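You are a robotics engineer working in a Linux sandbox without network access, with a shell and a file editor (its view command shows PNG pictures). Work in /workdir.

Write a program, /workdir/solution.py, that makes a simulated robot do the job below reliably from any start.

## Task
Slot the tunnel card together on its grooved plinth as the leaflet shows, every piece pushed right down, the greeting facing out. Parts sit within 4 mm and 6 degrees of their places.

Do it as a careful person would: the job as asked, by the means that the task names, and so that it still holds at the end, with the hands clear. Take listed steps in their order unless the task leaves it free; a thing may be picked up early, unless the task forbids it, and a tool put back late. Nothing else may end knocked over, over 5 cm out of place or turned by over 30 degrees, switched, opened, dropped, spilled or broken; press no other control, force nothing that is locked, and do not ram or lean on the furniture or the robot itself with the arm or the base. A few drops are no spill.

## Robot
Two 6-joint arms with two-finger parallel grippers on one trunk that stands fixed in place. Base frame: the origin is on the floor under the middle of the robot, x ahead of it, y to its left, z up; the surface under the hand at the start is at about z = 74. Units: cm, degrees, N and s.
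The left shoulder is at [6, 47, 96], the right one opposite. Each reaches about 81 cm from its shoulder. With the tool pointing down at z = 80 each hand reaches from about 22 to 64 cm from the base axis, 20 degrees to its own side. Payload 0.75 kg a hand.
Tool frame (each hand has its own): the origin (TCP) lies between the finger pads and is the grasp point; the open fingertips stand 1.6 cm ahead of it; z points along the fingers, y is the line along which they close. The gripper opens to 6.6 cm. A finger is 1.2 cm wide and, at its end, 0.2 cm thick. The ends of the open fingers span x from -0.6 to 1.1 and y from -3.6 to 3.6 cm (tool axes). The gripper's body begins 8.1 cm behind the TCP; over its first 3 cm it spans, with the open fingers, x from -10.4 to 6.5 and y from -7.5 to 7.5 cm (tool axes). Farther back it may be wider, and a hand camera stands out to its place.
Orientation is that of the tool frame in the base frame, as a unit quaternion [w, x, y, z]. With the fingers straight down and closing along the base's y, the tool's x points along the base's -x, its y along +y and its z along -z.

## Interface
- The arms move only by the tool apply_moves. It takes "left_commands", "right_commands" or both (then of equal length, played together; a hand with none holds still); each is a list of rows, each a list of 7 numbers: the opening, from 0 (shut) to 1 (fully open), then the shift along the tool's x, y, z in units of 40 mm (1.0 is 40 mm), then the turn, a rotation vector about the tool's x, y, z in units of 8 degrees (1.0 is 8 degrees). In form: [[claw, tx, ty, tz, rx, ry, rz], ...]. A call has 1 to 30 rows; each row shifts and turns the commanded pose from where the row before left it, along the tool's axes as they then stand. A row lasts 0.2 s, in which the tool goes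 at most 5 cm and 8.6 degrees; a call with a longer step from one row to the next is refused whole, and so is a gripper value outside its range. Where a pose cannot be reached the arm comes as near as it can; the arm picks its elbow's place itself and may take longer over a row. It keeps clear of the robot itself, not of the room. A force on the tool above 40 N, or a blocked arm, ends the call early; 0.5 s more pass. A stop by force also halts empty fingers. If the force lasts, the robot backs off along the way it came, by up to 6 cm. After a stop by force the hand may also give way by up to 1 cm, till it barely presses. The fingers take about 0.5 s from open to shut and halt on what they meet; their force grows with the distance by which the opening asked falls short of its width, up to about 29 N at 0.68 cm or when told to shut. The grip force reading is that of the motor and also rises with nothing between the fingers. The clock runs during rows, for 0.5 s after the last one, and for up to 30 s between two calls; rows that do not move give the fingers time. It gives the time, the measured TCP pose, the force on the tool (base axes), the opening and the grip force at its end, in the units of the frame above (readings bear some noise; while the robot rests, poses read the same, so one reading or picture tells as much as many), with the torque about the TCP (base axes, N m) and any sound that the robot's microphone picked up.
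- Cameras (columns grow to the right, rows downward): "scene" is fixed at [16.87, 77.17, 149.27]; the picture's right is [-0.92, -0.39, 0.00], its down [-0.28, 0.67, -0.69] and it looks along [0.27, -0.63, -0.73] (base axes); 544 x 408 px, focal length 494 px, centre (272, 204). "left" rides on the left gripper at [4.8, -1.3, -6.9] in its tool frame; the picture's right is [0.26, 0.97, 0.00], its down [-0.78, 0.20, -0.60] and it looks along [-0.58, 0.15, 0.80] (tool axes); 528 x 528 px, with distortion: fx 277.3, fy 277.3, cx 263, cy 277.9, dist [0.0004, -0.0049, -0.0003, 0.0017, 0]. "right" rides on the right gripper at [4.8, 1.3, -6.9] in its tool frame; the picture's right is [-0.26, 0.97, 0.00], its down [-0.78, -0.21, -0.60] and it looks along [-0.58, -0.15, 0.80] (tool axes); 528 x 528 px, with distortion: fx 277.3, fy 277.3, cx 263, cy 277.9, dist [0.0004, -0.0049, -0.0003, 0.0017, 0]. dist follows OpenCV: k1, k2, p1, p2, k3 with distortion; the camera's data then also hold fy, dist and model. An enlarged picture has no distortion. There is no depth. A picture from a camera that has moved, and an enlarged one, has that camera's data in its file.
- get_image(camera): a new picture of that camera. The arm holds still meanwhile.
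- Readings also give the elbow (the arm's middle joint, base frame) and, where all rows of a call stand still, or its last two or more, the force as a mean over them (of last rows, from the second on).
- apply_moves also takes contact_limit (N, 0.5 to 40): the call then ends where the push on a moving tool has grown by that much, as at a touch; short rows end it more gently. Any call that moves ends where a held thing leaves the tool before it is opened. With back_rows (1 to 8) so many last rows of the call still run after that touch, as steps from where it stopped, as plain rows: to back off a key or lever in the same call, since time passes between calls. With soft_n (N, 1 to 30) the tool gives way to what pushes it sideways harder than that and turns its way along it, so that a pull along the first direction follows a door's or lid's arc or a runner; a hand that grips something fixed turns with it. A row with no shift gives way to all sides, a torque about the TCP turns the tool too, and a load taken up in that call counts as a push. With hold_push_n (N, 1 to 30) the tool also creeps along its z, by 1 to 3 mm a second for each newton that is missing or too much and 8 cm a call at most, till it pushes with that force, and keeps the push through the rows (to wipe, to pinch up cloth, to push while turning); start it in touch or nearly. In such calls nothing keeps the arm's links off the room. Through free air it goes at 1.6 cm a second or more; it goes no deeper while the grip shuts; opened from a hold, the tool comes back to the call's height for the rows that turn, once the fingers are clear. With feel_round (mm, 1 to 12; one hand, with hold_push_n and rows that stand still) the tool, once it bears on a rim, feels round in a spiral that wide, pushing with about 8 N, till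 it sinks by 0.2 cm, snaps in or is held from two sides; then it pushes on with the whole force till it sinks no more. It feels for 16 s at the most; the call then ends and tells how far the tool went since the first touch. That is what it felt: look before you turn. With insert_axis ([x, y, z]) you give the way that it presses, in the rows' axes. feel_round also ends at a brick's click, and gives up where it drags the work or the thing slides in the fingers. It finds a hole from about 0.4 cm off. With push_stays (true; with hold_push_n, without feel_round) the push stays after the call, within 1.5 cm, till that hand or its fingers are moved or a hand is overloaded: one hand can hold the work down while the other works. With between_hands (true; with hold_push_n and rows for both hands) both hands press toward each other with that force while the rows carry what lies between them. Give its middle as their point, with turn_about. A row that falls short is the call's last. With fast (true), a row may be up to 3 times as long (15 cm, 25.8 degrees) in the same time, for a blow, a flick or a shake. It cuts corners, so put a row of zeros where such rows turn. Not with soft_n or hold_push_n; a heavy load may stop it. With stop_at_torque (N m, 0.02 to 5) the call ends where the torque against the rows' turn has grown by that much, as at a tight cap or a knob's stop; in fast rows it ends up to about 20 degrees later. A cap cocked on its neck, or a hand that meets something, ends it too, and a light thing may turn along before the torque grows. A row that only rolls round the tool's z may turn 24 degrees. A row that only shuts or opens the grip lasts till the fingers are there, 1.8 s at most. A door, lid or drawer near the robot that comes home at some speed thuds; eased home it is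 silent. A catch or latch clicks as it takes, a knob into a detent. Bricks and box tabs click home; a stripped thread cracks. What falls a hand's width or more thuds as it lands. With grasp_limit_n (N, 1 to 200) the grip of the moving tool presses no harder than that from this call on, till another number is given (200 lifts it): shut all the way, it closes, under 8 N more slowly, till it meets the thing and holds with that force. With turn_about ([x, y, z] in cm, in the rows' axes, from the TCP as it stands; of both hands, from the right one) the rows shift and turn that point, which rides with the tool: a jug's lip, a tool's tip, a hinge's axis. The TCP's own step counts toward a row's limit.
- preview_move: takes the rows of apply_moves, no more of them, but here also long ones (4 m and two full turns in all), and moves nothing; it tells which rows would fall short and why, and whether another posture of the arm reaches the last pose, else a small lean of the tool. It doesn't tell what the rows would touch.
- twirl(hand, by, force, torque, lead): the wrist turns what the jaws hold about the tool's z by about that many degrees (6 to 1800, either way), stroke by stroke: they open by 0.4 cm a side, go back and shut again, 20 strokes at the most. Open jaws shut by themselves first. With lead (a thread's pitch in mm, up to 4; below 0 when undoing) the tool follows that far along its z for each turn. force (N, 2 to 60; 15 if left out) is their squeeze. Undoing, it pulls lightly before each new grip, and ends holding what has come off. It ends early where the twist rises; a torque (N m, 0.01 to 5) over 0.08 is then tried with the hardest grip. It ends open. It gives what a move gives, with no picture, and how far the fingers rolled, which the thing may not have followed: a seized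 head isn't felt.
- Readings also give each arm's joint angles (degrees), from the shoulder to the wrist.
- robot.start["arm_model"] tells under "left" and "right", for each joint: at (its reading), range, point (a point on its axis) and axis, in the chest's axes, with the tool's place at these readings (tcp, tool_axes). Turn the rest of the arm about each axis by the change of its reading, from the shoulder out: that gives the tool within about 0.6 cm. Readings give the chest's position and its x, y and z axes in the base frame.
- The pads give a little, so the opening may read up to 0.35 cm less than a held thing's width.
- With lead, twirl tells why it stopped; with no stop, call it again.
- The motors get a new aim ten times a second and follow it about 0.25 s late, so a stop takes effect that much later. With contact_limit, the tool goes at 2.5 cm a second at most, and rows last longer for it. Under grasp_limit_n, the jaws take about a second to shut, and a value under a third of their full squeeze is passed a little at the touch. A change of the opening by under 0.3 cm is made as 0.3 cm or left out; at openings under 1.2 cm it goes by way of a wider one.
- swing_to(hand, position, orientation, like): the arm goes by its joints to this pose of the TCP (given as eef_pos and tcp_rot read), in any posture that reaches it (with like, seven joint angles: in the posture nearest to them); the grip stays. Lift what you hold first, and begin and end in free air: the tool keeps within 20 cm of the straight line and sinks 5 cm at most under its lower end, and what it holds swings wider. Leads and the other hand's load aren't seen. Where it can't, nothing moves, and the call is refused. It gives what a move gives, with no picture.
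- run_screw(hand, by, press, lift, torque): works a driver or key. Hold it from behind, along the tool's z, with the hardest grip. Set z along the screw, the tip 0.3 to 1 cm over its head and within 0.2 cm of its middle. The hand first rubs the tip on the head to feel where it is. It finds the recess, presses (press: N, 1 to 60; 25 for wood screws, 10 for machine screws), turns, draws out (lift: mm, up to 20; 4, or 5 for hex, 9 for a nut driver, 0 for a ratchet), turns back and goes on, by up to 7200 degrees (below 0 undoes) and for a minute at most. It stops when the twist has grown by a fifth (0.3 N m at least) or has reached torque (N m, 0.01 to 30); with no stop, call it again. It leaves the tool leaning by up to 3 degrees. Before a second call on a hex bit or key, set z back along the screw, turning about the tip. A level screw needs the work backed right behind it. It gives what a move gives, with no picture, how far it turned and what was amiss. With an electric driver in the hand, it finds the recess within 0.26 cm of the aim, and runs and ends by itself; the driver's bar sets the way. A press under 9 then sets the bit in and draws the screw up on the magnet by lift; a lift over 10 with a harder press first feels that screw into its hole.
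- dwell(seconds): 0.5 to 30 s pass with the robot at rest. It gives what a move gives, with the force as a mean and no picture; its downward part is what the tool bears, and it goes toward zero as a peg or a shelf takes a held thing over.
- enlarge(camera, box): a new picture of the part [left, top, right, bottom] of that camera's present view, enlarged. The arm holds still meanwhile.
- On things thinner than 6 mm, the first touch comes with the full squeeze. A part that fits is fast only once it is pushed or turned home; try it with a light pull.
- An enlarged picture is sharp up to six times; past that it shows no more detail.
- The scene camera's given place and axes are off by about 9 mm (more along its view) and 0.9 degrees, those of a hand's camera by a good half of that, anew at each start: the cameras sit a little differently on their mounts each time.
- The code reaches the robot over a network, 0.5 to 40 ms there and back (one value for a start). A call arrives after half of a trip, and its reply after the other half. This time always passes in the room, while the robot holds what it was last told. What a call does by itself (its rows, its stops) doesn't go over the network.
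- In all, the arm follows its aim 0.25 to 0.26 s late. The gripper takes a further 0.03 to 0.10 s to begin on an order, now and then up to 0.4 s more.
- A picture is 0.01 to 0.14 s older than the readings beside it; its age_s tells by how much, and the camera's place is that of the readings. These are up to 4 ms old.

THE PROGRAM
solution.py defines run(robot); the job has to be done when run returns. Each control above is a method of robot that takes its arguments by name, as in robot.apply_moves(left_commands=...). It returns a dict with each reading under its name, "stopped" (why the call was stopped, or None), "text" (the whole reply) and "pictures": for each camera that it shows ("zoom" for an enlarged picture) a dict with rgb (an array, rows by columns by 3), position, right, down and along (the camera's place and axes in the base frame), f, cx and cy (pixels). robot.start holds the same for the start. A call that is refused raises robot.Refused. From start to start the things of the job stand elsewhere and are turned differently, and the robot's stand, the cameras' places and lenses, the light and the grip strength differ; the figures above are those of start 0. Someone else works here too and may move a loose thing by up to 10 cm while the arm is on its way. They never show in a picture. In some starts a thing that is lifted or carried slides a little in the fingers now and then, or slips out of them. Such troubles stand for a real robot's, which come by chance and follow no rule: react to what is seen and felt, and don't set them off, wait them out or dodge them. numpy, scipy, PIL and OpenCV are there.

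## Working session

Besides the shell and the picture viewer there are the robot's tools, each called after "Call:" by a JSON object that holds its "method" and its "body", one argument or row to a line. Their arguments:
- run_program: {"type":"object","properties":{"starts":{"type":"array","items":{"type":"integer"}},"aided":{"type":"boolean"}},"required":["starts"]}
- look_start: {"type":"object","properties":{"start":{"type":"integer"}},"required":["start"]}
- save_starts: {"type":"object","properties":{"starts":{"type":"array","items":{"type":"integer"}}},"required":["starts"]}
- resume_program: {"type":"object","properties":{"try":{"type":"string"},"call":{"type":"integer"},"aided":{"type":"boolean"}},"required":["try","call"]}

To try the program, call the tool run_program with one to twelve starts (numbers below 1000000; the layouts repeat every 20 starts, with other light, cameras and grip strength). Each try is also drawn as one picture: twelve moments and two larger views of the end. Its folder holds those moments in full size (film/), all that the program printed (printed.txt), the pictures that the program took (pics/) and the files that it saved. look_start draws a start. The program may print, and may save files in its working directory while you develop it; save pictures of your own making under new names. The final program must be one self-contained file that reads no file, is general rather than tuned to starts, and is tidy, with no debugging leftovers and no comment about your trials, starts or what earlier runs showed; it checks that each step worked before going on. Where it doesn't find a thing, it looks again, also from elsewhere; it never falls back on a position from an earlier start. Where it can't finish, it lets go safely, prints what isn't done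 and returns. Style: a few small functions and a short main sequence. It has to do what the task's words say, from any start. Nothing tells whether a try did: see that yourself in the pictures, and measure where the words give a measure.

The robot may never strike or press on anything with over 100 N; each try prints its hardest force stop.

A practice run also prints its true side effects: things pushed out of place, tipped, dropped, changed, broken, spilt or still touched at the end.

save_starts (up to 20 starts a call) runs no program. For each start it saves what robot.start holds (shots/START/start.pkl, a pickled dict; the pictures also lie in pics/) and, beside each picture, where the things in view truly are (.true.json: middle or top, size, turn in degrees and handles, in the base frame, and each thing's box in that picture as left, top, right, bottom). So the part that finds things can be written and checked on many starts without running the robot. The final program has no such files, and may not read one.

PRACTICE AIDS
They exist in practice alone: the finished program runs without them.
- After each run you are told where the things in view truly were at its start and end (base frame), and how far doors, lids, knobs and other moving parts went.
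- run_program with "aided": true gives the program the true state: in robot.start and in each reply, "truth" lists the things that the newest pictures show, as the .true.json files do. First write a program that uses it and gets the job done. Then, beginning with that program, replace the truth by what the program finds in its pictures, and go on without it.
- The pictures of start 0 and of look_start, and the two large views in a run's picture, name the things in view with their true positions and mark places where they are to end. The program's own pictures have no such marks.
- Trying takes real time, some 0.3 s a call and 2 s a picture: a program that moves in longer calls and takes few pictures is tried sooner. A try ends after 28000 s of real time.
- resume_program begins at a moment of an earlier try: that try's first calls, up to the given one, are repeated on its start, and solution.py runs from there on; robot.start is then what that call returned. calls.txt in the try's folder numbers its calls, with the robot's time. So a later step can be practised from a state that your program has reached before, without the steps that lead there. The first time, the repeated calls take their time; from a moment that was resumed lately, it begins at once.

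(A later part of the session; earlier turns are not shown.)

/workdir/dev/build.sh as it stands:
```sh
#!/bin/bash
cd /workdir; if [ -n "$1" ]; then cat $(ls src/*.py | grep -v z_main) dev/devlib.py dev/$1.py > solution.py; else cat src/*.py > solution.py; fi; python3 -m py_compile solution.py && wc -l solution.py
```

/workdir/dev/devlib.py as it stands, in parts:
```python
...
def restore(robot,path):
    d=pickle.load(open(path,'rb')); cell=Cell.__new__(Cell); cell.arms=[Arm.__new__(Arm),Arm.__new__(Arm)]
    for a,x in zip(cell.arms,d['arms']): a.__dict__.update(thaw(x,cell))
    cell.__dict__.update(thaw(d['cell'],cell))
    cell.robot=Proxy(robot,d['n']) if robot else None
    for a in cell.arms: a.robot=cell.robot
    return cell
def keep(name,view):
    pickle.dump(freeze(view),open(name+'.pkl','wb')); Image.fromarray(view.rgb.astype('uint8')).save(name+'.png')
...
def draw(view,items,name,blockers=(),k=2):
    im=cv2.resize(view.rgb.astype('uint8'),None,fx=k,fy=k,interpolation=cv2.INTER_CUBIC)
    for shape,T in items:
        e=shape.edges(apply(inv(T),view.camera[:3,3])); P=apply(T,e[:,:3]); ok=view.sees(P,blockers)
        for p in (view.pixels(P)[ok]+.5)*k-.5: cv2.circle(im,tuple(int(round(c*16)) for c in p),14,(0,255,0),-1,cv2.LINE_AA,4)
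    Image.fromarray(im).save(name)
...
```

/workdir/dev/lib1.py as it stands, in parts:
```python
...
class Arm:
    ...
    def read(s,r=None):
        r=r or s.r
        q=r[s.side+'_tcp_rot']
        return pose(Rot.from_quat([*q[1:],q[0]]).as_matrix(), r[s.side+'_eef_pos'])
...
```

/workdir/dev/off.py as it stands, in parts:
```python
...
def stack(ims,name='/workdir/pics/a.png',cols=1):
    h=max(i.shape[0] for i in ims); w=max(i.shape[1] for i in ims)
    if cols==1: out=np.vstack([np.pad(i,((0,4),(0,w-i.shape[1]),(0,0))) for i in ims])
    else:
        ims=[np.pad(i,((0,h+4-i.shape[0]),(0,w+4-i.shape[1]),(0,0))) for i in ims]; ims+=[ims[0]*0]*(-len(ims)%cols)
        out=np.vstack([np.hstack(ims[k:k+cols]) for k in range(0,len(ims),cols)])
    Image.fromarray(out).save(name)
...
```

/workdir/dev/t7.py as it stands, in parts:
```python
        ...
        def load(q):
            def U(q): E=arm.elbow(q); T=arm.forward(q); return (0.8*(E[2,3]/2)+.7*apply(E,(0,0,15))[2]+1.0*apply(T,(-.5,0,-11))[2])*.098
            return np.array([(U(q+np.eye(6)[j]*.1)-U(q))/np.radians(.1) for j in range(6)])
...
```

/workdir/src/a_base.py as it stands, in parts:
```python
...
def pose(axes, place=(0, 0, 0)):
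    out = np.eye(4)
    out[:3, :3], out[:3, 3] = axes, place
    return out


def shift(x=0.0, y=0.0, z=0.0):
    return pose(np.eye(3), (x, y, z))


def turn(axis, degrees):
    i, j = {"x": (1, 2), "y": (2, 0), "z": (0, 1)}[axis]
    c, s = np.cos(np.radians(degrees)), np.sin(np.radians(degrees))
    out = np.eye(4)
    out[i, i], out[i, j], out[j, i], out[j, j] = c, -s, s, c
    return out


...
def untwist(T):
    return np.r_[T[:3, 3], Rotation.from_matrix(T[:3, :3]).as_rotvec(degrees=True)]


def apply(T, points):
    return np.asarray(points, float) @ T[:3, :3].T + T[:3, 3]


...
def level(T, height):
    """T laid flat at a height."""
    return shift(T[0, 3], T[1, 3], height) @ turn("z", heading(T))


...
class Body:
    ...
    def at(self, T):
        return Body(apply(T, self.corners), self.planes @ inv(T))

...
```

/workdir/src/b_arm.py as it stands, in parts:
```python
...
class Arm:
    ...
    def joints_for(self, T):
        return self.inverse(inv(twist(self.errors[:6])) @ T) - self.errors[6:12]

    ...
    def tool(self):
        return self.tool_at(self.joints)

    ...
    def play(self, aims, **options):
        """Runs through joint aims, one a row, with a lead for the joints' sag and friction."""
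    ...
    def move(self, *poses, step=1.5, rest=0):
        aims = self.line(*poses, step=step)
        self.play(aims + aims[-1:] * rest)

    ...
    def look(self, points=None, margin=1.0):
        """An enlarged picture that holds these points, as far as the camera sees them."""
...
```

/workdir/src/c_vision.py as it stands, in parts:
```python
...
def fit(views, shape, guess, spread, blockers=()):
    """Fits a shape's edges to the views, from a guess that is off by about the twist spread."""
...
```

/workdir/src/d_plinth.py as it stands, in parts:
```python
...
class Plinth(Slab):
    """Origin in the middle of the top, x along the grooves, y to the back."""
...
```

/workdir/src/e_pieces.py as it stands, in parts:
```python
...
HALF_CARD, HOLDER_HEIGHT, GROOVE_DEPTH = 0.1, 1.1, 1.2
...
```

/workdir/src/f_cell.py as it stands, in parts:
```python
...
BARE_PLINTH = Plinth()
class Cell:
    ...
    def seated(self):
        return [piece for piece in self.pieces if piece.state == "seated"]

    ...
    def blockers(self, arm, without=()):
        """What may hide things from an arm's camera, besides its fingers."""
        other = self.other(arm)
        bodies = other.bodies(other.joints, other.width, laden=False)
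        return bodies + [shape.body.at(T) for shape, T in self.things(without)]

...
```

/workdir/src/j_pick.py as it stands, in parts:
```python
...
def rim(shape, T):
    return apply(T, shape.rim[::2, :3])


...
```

```bash
cd /workdir; cat > dev/t10.py <<'E'
exec(open('/workdir/dev/off.py').read())
R='/workdir/runs/018_start9/'; cell=restore(None,R+'ck_stage.pkl'); arm,obs=cell.arms; p=arm.load
V=[load(R+'obs.pkl'),load(R+'own.pkl')]; C=arm.tool@arm.hold; ims=[]
for v,a in zip(V,(obs,arm)):
    bl=cell.blockers(a,['plinth'])
    P=fit([v],Plinth(),cell.plinth,(.2,.2,.2,.3,.3,.5),bl+[p.kind.body.at(C)]); F=fit([v],p.kind,C,(.4,.4,.3,1.5,1.5,2),bl)
    print(P.share,P.least,untwist(inv(cell.plinth)@P.pose),np.sqrt(np.diag(inv(P.stiffness)))); print(F.share,F.least,untwist(inv(C)@F.pose),np.sqrt(np.diag(inv(F.stiffness))))
    draw(v,[(Plinth(),P.pose),(p.kind,F.pose)],'/tmp/x.png',bl); ims.append(cv2.resize(np.array(Image.open('/tmp/x.png')),(800,800),interpolation=cv2.INTER_AREA))
stack(ims,cols=2)
E
python3 dev/t10.py
```

```text
0.9867021276595744 0.8854912166262893 [ 0.01  0.03 -0.01  0.01  0.01  0.02] [0.01 0.02 0.02 0.07 0.09 0.07]
0.7378048780487805 0.47667240596398186 [-0.09  0.28 -0.02 -0.04  0.28 -0.11] [0.01 0.02 0.03 0.23 0.3  0.14]
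0.9845360824742269 0.9331626767845442 [-0.01  0.01  0.01  0.06  0.02  0.08] [0.04 0.01 0.03 0.15 0.22 0.13]
1.0 0.9999999999999988 [-0.22  0.15 -0.03  0.19  0.3   1.12] [0.21 0.32 0.02 0.2  0.11 1.58]
```

View /workdir/pics/a.png

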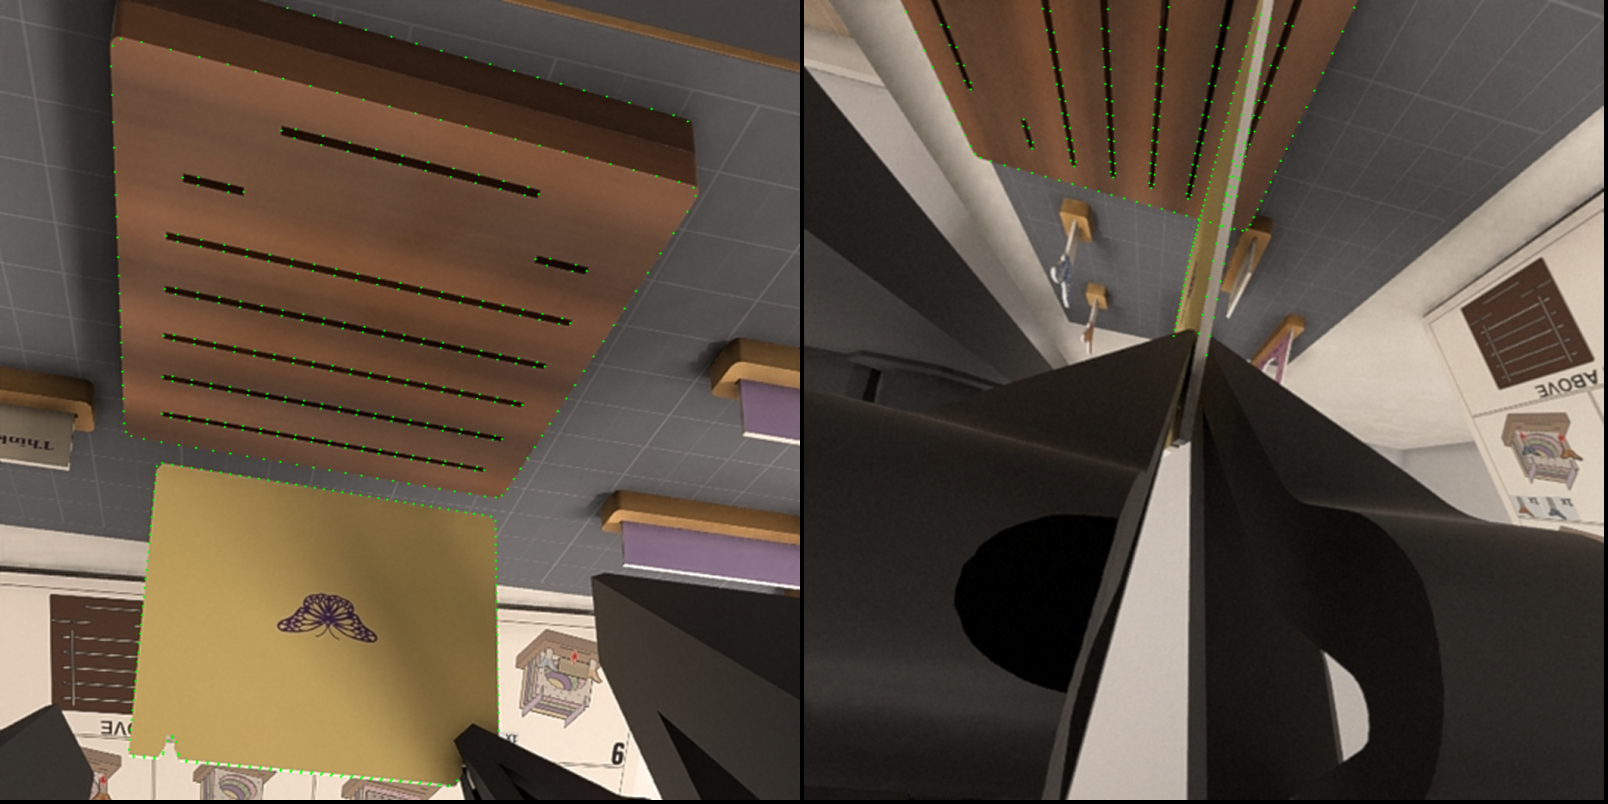

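```bash
cd /workdir; cat >> src/j_pick.py <<'E'


def settle(arm, T, onward, point=(0, 0, 0), tolerance=0.08):
    """Brings a point of the tool to where T has it, with the joints ready to go on toward the pose onward."""
    q = arm.joints_for(T)
    run_up = np.sign(arm.joints_for(onward) - q) * (0.3, 0.3, 0.35, 0.5, 0.5, 0.5)
    for _ in range(5):
        arm.play([q - run_up * k for k in (1, 1, 0.67, 0.33, 0)])
        miss = apply(arm.tool, point) - apply(T, point)
        if norm(miss) < tolerance:
            break
        arm.sag = arm.sag + 0.8 * np.clip(q - arm.joints, -1, 1)
    print("settle", _, miss, end=" ")
E
cat > dev/x5.py <<'E'
def measure(cell,arm,obs):
    p=arm.load; C=arm.tool@arm.hold
    pts=np.vstack([rim(p.kind,C),rim(BARE_PLINTH,cell.plinth)])
    v=obs.look(pts); w=arm.look(); w.blockers+=[]
    bl=cell.blockers(obs,['plinth'])
    P=fit([v],Plinth([s.groove for s in cell.seated()]),cell.plinth,(.3,.3,.1,.2,.2,1),bl+[p.kind.body.at(C)]); v.blockers+=bl
    F=fit([v,w],p.kind,C,(.4,.4,.3,1.5,1.5,2),[BARE_PLINTH.body.at(P.pose)])
    print('\nmeasure',round(P.least,2),untwist(inv(cell.plinth)@P.pose),round(F.share,2),untwist(inv(C)@F.pose))
    cell.plinth=level(P.pose,P.pose[2,3]); arm.hold=inv(arm.tool)@F.pose
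    return v
def run(robot):
    cell=restore(robot,'/workdir/runs/018_start9/ck_stage.pkl')
    arm,obs=cell.arms; p=arm.load; s=arm.sign
    measure(cell,arm,obs)
    corner=shift(x=s*p.kind.foot)
    def at(x,y,z,tilt,lean): return cell.plinth@shift(x,y,z+GROOVE_DEPTH)@p.seat@corner@turn('x',lean)@turn('z',-s*tilt)@inv(corner)@inv(arm.hold)
    def rep(tag):
        C=inv(cell.plinth@shift(z=GROOVE_DEPTH)@p.seat@corner)@arm.tool@arm.hold@corner; u=untwist(C)
        print(tag,np.array([u[0],-u[2],u[1]]),u[3:],arm.force,arm.width)
    for trial,(lean,pre) in enumerate(((0,.25),(5,.25),(5,.5))):
        arm.move(at(-s*.4,.3,1,4,lean)); settle(arm,at(-s*.4,.3,.3,4,lean),at(-s*.4,.0,-.5,4,lean),apply(arm.hold@corner,(0,0,0))); rep('\nhover')
        arm.move(at(-s*.4,.3,-pre,4,lean),step=.2); rep('down')
        for y in (.15,0,-.15,-.3,-.45):
            arm.move(at(-s*.4,y,-pre,4,lean),step=.05); rep(y)
        arm.move(at(-s*.4,-.45,-pre-.4,4,lean),step=.1); rep('more')
        h=arm.hold; keep(f'o{trial}',measure(cell,arm,obs)); arm.hold=h
        arm.move(at(-s*.4,-.3,1,4,lean),step=.5,rest=2); measure(cell,arm,obs)
E
dev/build.sh x5
```

```text
1081 solution.py
```

Call:
{"method": "resume_program", "body": {
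  "try": "018_start9",
  "call": 93
}}

```text
start 9: the program ran to its end; ended at 290 s after 49 calls; force stops 0; side effects: layer back is still touched; picture: runs/019_start9/film.png
truly, at the start (base frame, cm): grooved plinth middle [38.0, 2.9, 76.3], turned -90.0 degrees; yellow back panel middle [47.0, 34.8, 80.7], turned -90.0 degrees; purple frame middle [37.3, -28.9, 80.7], turned -90.0 degrees; green frame middle [27.7, 34.7, 80.7], turned -90.0 degrees; pink frame middle [46.8, -28.8, 80.7], turned -90.0 degrees; white frame middle [37.2, 34.7, 80.7], turned -90.0 degrees; slotted strip middle [42.0, 19.7, 76.8], turned -90.0 degrees; slotted strip middle [32.5, 19.7, 76.8], turned -90.0 degrees; orange card butterfly middle [28.1, -26.1, 78.1], turned -90.0 degrees; blue card butterfly middle [28.0, -14.1, 78.1], turned -90.0 degrees; greeting plaque middle [40.0, -13.9, 76.9], turned -90.0 degrees; grey project board middle [37.0, 2.9, 75.1], turned -90.0 degrees; tunnel card leaflet middle [65.1, 3.2, 87.3], turned -85.0 degrees
truly, at the end (base frame, cm): grooved plinth middle [30.9, 0.4, 76.3], turned -90.0 degrees; yellow back panel middle [36.1, 0.4, 84.0], turned -91.0 degrees; purple frame middle [37.2, -28.9, 80.7], turned -90.0 degrees; green frame middle [27.6, 34.7, 80.7], turned -90.0 degrees; pink frame middle [46.7, -28.8, 80.7], turned -90.0 degrees; white frame middle [37.1, 34.7, 80.7], turned -90.0 degrees; slotted strip middle [42.0, 19.7, 76.8], turned -90.0 degrees; slotted strip middle [32.5, 19.7, 76.8], turned -90.0 degrees; orange card butterfly middle [28.1, -26.1, 78.1], turned -90.0 degrees; blue card butterfly middle [28.0, -14.1, 78.1], turned -90.0 degrees; greeting plaque middle [40.0, -13.9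, 76.9], turned -90.0 degrees; grey project board middle [37.0, 2.9, 75.1], turned -90.0 degrees; tunnel card leaflet middle [65.1, 3.2, 87.3], turned -85.0 degrees

measure 0.89 [ 0.01  0.02 -0.01  0.    0.01  0.02] 0.83 [-0.1   0.25 -0.04 -0.09  0.32 -0.15]
settle 4 [-0.01 -0.   -0.02] 
hover [0.41 0.29 0.28] [-0.06 -0.2   3.81] [1.8 0.6 3.8] 0.13
down [0.56 0.34 0.02] [ 0.13 -0.2   4.12] [ 1.7 -0.3  6.1] 0.13
0.15 [0.57 0.23 0.  ] [0.23 0.03 4.45] [10.  -6.5 -2.1] 0.13
0 [0.48 0.1  0.  ] [0.12 0.07 4.35] [11.  -5.7 -2.7] 0.13
-0.15 [0.46 0.01 0.03] [0.27 0.13 4.34] [10.1 -6.4 -2.4] 0.13
-0.3 [ 0.41 -0.09  0.  ] [0.27 0.13 4.34] [10.1 -5.7 -2.8] 0.13
-0.45 [ 0.41 -0.22 -0.08] [0.34 0.16 4.26] [ 9.6 -5.5 -2.6] 0.13
more [ 0.28 -0.25 -0.48] [0.79 0.09 3.97] [ 2.9 -0.4  4.6] 0.13

measure 0.88 [ 0.01 -0.01  0.01  0.04  0.02  0.07] 0.79 [-0.12 -0.02 -0.19  0.95 -0.   -0.36]

measure 0.88 [-0.01 -0.35 -0.    0.03  0.03  0.57] 0.84 [-0.14 -0.06 -0.13  0.39  0.25 -0.35]
settle 0 [-0.02  0.01  0.04] 
hover [0.39 0.28 0.34] [ 5.06 -0.1   3.96] [ 1.7 -0.6  3.6] 0.13
down [0.42 0.22 0.03] [ 5.06 -0.1   4.09] [1.3 0.4 5.3] 0.13
0.15 [0.49 0.22 0.03] [ 5.25 -0.1   4.26] [ 6.6 -4.9 -3.7] 0.13
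0 [ 0.48  0.12 -0.  ] [ 5.32 -0.07  4.18] [10.3 -7.2 -2.8] 0.13
-0.15 [ 0.47  0.04 -0.01] [ 5.32 -0.07  4.18] [ 9.7 -5.5 -3.3] 0.13
-0.3 [ 0.43 -0.14 -0.07] [ 5.32 -0.07  4.17] [ 9.1 -6.5 -3.8] 0.13
-0.45 [ 0.35 -0.22 -0.17] [5.43 0.06 3.98] [10.6 -6.7 -4.6] 0.13
more [ 0.46 -0.26 -0.46] [5.61 0.06 4.28] [3.2 0.4 4.3] 0.13

measure 0.88 [-0.03 -0.08 -0.01  0.03  0.01  0.19] 0.77 [-0.12 -0.06 -0.16  0.86 -0.06 -0.07]

measure 0.88 [-0.07 -0.3  -0.    0.03  0.02  0.43] 0.84 [-0.11 -0.01 -0.02  0.05  0.02 -0.01]
settle 1 [ 0.02  0.03 -0.01] 
hover [0.37 0.32 0.29] [ 5.08 -0.08  3.86] [0.1 1.4 3.3] 0.13
down [0.59 0.34 0.05] [ 5.16 -0.04  4.28] [-1.6  3.3  8.9] 0.13
0.15 [0.64 0.29 0.05] [5.45 0.09 4.26] [ 7.  -6.4 -2.3] 0.13
0 [0.6  0.2  0.02] [5.6  0.15 4.25] [10.1 -6.1 -1. ] 0.13
-0.15 [0.59 0.16 0.01] [5.53 0.12 4.32] [ 8.3 -5.6 -1.5] 0.13
-0.3 [0.53 0.06 0.02] [5.6  0.15 4.24] [ 9.9 -6.7 -1.7] 0.13
-0.45 [ 0.45 -0.11  0.  ] [5.67 0.18 4.16] [ 9.7 -6.2  0.1] 0.13
more [ 0.61 -0.06 -0.01] [5.8  0.33 4.68] [ 0.3  3.8 12.4] 0.13

measure 0.88 [ 0.04  0.   -0.01  0.01  0.02 -0.01] 0.78 [-0.27 -0.16 -0.05  0.4  -0.33 -1.28]

measure 0.88 [-0.12 -0.32  0.01  0.02  0.02  0.68] 0.83 [-0.27 -0.15 -0.05  0.02  0.07 -1.24]
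```

```bash
cd /workdir && ls src dev && wc -l src/*.py && cat src/a_base.py src/b_arm.py
```

```text
dev:
build.sh
cal0.pkl
cal13.pkl
cal3.pkl
devlib.py
e1.py
e2.py
e3.py
e4.py
e5.py
holders.pkl
lib0.py
lib1.py
m1.py
m2.py
m3.py
m4.py
mont.py
off.py
pl.pkl
t1.py
t10.py
t2.py
t3.py
t4.py
t5.py
t6.py
t7.py
t8.py
t9.py
vis0.py
vis1.py
x1.py
x2.py
x3.py
x4.py
x5.py

src:
a_base.py
b_arm.py
c_vision.py
d_plinth.py
e_pieces.py
f_cell.py
g_calibrate.py
h_survey.py
i_push.py
j_pick.py
  101 src/a_base.py
  149 src/b_arm.py
  162 src/c_vision.py
   58 src/d_plinth.py
   74 src/e_pieces.py
   98 src/f_cell.py
  102 src/g_calibrate.py
   76 src/h_survey.py
  111 src/i_push.py
   70 src/j_pick.py
 1001 total
"""Slots the tunnel card together on its plinth, in the leaflet's order.

Units are cm and degrees; poses are 4 x 4 matrices.
"""
import itertools
from dataclasses import dataclass

import cv2
import numpy as np
from numpy.linalg import inv, norm
from scipy.linalg import eigh
from scipy.optimize import least_squares, linear_sum_assignment
from scipy.spatial import ConvexHull
from scipy.spatial.transform import Rotation


class Trouble(Exception):
    """A step that could not be done."""


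# ---------------------------------------------------------------- poses

def pose(axes, place=(0, 0, 0)):
    out = np.eye(4)
    out[:3, :3], out[:3, 3] = axes, place
    return out


def shift(x=0.0, y=0.0, z=0.0):
    return pose(np.eye(3), (x, y, z))


def turn(axis, degrees):
    i, j = {"x": (1, 2), "y": (2, 0), "z": (0, 1)}[axis]
    c, s = np.cos(np.radians(degrees)), np.sin(np.radians(degrees))
    out = np.eye(4)
    out[i, i], out[i, j], out[j, i], out[j, j] = c, -s, s, c
    return out


def twist(v):
    """The pose of a shift v[:3] and a rotation vector v[3:]."""
    return pose(Rotation.from_rotvec(v[3:6], degrees=True).as_matrix(), v[:3])


def untwist(T):
    return np.r_[T[:3, 3], Rotation.from_matrix(T[:3, :3]).as_rotvec(degrees=True)]


def apply(T, points):
    return np.asarray(points, float) @ T[:3, :3].T + T[:3, 3]


def heading(T):
    return np.degrees(np.arctan2(T[1, 0], T[0, 0]))


def level(T, height):
    """T laid flat at a height."""
    return shift(T[0, 3], T[1, 3], height) @ turn("z", heading(T))


def wrap(degrees):
    return (degrees + 180) % 360 - 180


def between(start, end, step, swing=7.0):
    """Poses along the straight way from start to end, without the start."""
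    way = untwist(inv(start) @ end)
    count = max(1, int(np.ceil(max(norm(way[:3]) / step, norm(way[3:]) / swing))))
    return [start @ twist(way * k / count) for k in range(1, count + 1)]


class Body:
    """A convex body: its corners and the planes that bound it."""

    def __init__(self, corners, planes=None):
        self.corners = np.array(corners, float)
        if planes is None:
            planes = np.unique(ConvexHull(self.corners).equations.round(6), axis=0)
        self.planes = planes

    def at(self, T):
        return Body(apply(T, self.corners), self.planes @ inv(T))

    def distance(self, points):
        return (points @ self.planes[:, :3].T + self.planes[:, 3]).max(1).min(initial=99.0)

    def hides(self, eye, points):
        slope = (points - eye) @ self.planes[:, :3].T + 1e-12
        cut = -(self.planes[:, :3] @ eye + self.planes[:, 3]) / slope
        return np.where(slope < 0, cut, 0).max(1) < np.where(slope > 0, cut, 1).min(1).clip(max=1)

    def cloud(self):
        """Points spread through the body."""
        first, second = np.triu_indices(len(self.corners))
        return (self.corners[first] + self.corners[second]) / 2


def block(low, high):
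    return Body([(x, y, z) for x in (low[0], high[0]) for y in (low[1], high[1]) for z in (low[2], high[2])])


# ---------------------------------------------------------------- the arms

ELBOW, FOREARM, HAND = np.array([5.95, 0, 30.0]), 30.0, 19.98
JOINT_LOW = np.array([-170, -99, 25, -150, 12, -168])
JOINT_HIGH = np.array([170, 67, 172, 150, 121, 168])
CAMERA_TWIST = {"left": (4.763, -1.269, -6.9, -31.16, -23.98, 72.4),
                "right": (4.763, 1.269, -6.9, -25.69, -33.35, 100.77)}
FRICTION = np.array([0.18, 1.0, 0.4, 0.25, 0.27, 0.18])
FULL_OPENING, TIP = 6.6, 1.6
DOWN = turn("y", 180)

FINGER = Body([(x, y, z) for z, xs, ys in ((TIP, (-0.65, 0.7), (0, 0.2)), (-3.7, (-2.3, 2.2), (0.2, 2.7)),
                                           (-5.7, (-3.1, 3.2), (0.3, 3.0)), (-8.1, (-2.3, 2.3), (0.3, 2.9)))
               for x in xs for y in ys])
RAIL = block((-3.0, -7.5, -12.0), (3.5, 7.5, -8.1))
HOUSING = block((-10.4, -2.5, -14.0), (-3.0, 2.5, -8.5))
CAMERA_CASE = block((3.6, -2.8, -9.2), (6.6, 2.8, -6.2))
WRIST = block((-3.5, -3.5, -23.0), (3.5, 3.5, -12.0))
LINK = block((-3.5, -3.5, -3.0), (3.5, 3.5, FOREARM))


class Arm:
    """One arm. Its poses are true ones: the readings put right by self.errors, which holds
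    the twist of its stand, the offsets of its six joints and the twist of its camera."""

    def __init__(self, robot, side):
        self.robot, self.side, self.sign = robot, side, 1 if side == "right" else -1
        model = robot.start["arm_model"][side]
        self.shoulder = np.add(model["point"][1], np.round(robot.start["chest position"], 1))
        self.lens = robot.start["pictures"][side]
        self.mount = twist(np.array(CAMERA_TWIST[side]))
        self.errors = np.zeros(18)
        self.take(robot.start)
        self.aim = self.command = self.joints
        self.opening, self.sag, self.sense = self.width, np.zeros(6), np.zeros(6)
        self.load = self.hold = None

    def elbow(self, q):
        return shift(*self.shoulder) @ turn("z", self.sign * q[0]) @ turn("y", q[1]) @ shift(*ELBOW) @ turn("y", q[2])

    def forward(self, q):
        wrist = turn("z", self.sign * q[3]) @ turn("y", q[4]) @ turn("z", self.sign * q[5])
        return self.elbow(q) @ shift(z=FOREARM) @ wrist @ shift(z=HAND)

    def inverse(self, T):
        w = apply(T, (0, 0, -HAND)) - self.shoulder
        upper, crank = norm(ELBOW), np.degrees(np.arctan2(ELBOW[0], ELBOW[2]))
        bend = np.arccos(np.clip((w @ w - upper ** 2 - FOREARM ** 2) / (2 * upper * FOREARM), -1, 1))
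        swing = np.degrees(np.arctan2(w[1], w[0]))
        lean = np.degrees(np.arctan2(norm(w[:2]), w[2])
                          - np.arctan2(FOREARM * np.sin(bend), upper + FOREARM * np.cos(bend)))
        W = (turn("z", swing) @ turn("y", lean + np.degrees(bend))).T @ T
        roll, pitch, spin = np.degrees([np.arctan2(W[1, 2], W[0, 2]), np.arccos(np.clip(W[2, 2], -1, 1)),
                                        np.arctan2(W[2, 1], -W[2, 0])])
        return np.array([self.sign * swing, lean - crank, np.degrees(bend) + crank,
                         self.sign * roll, pitch, self.sign * spin])

    def tool_at(self, q, errors=None):
        errors = self.errors if errors is None else errors
        return twist(errors[:6]) @ self.forward(q + errors[6:12])

    def camera_at(self, q, errors=None):
        errors = self.errors if errors is None else errors
        return self.tool_at(q, errors) @ self.mount @ twist(errors[12:])

    def joints_for(self, T):
        return self.inverse(inv(twist(self.errors[:6])) @ T) - self.errors[6:12]

    def slack(self, q):
        """How many degrees these joints are from the nearest limit."""
        return min((q - JOINT_LOW).min(), (JOINT_HIGH - q).min())

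    @property
    def tool(self):
        return self.tool_at(self.joints)

    @staticmethod
    def fingers(T, opening):
        return [FINGER.at(T @ np.diag([1, side, 1, 1]) @ shift(y=max(opening, 0) / 2)) for side in (1, -1)]

    def bodies(self, q, opening, laden=True):
        T = self.tool_at(q)
        parts = [RAIL, HOUSING, CAMERA_CASE, WRIST]
        if self.load and laden:
            parts.append(self.load.kind.body.at(self.hold))
        return [*self.fingers(T, opening), *(part.at(T) for part in parts), LINK.at(self.elbow(q))]

    def take(self, reply):
        """Keeps a reply's readings."""
        w, x, y, z = reply[self.side + "_tcp_rot"]
        self.joints = self.inverse(pose(Rotation.from_quat((x, y, z, w)).as_matrix(), reply[self.side + "_eef_pos"]))
        self.width = reply[self.side + "_width"]
        self.force = np.array(reply[self.side + "_wrist_force"])
        self.reply = reply

    def play(self, aims, **options):
        """Runs through joint aims, one a row, with a lead for the joints' sag and friction."""
        rows, last = [], self.forward(self.command)
        for aim in aims:
            self.sense = np.clip(self.sense + (aim - self.aim) / 0.06, -1, 1)
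            self.aim, self.command = aim, aim + self.sag + FRICTION * self.sense
            for T in between(last, self.forward(self.command), 4.8, 8.4):
                way, last = untwist(inv(last) @ T), T
                rows.append([min(1.0, self.opening / FULL_OPENING), *(way[:3] / 4).tolist(), *(way[3:] / 8).tolist()])
        for first in range(0, len(rows), 30):
            reply = self.robot.apply_moves(**{self.side + "_commands": rows[first:first + 30]}, **options)
            self.take(reply)
            if reply["stopped"]:
                self.aim = self.command = self.joints
                raise Trouble(f"the {self.side} arm was stopped: {reply['stopped']}")

    def learn_sag(self):
        self.sag = self.sag + 0.4 * np.clip(self.aim - self.joints, -1, 1)

    def move(self, *poses, step=1.5, rest=0):
        aims = self.line(*poses, step=step)
        self.play(aims + aims[-1:] * rest)

    def line(self, *poses, step):
        """Joint aims through poses on straight lines, by step cm a row."""
        aims, last = [], self.tool_at(self.aim)
        for goal in poses:
            aims += [self.joints_for(T) for T in between(last, goal, step)]
            last = goal
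        if min(map(self.slack, aims)) < -4:
            raise Trouble(f"the {self.side} arm does not reach {last[:3, 3].round(1)}")
        return aims

    def grip(self, opening):
        self.opening = opening
        self.play([self.aim] * 2)

    def look(self, points=None, margin=1.0):
        """An enlarged picture that holds these points, as far as the camera sees them."""
        size, f = self.lens["rgb"].shape[0], self.lens["f"]
        box = [0, 0, size, size]
        if points is not None:
            seen = apply(inv(self.camera_at(self.joints)), points)
            depth = np.maximum(seen[:, 2:], 2.0)
            pixels = np.clip(f * seen[:, :2] / depth + (self.lens["cx"], self.lens["cy"]), 0, size)
            half = int(np.clip(np.ptp(pixels, axis=0).max() / 2 + margin * f / np.median(depth), size / 12, size / 2))
            middle = np.clip((pixels.min(0) + pixels.max(0)) / 2, half, size - half).astype(int)
            box = np.r_[middle - half, middle + half].tolist()
        picture = self.robot.enlarge(camera=self.side, box=box)["pictures"]["zoom"]
        axes = Rotation.from_matrix(np.c_[picture["right"], picture["down"], picture["along"]]).as_matrix()
        self.joints = self.inverse(pose(axes, picture["position"]) @ inv(self.mount))
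        return View(picture, self.camera_at(self.joints), self.joints, self.fingers(self.tool, self.width))
```

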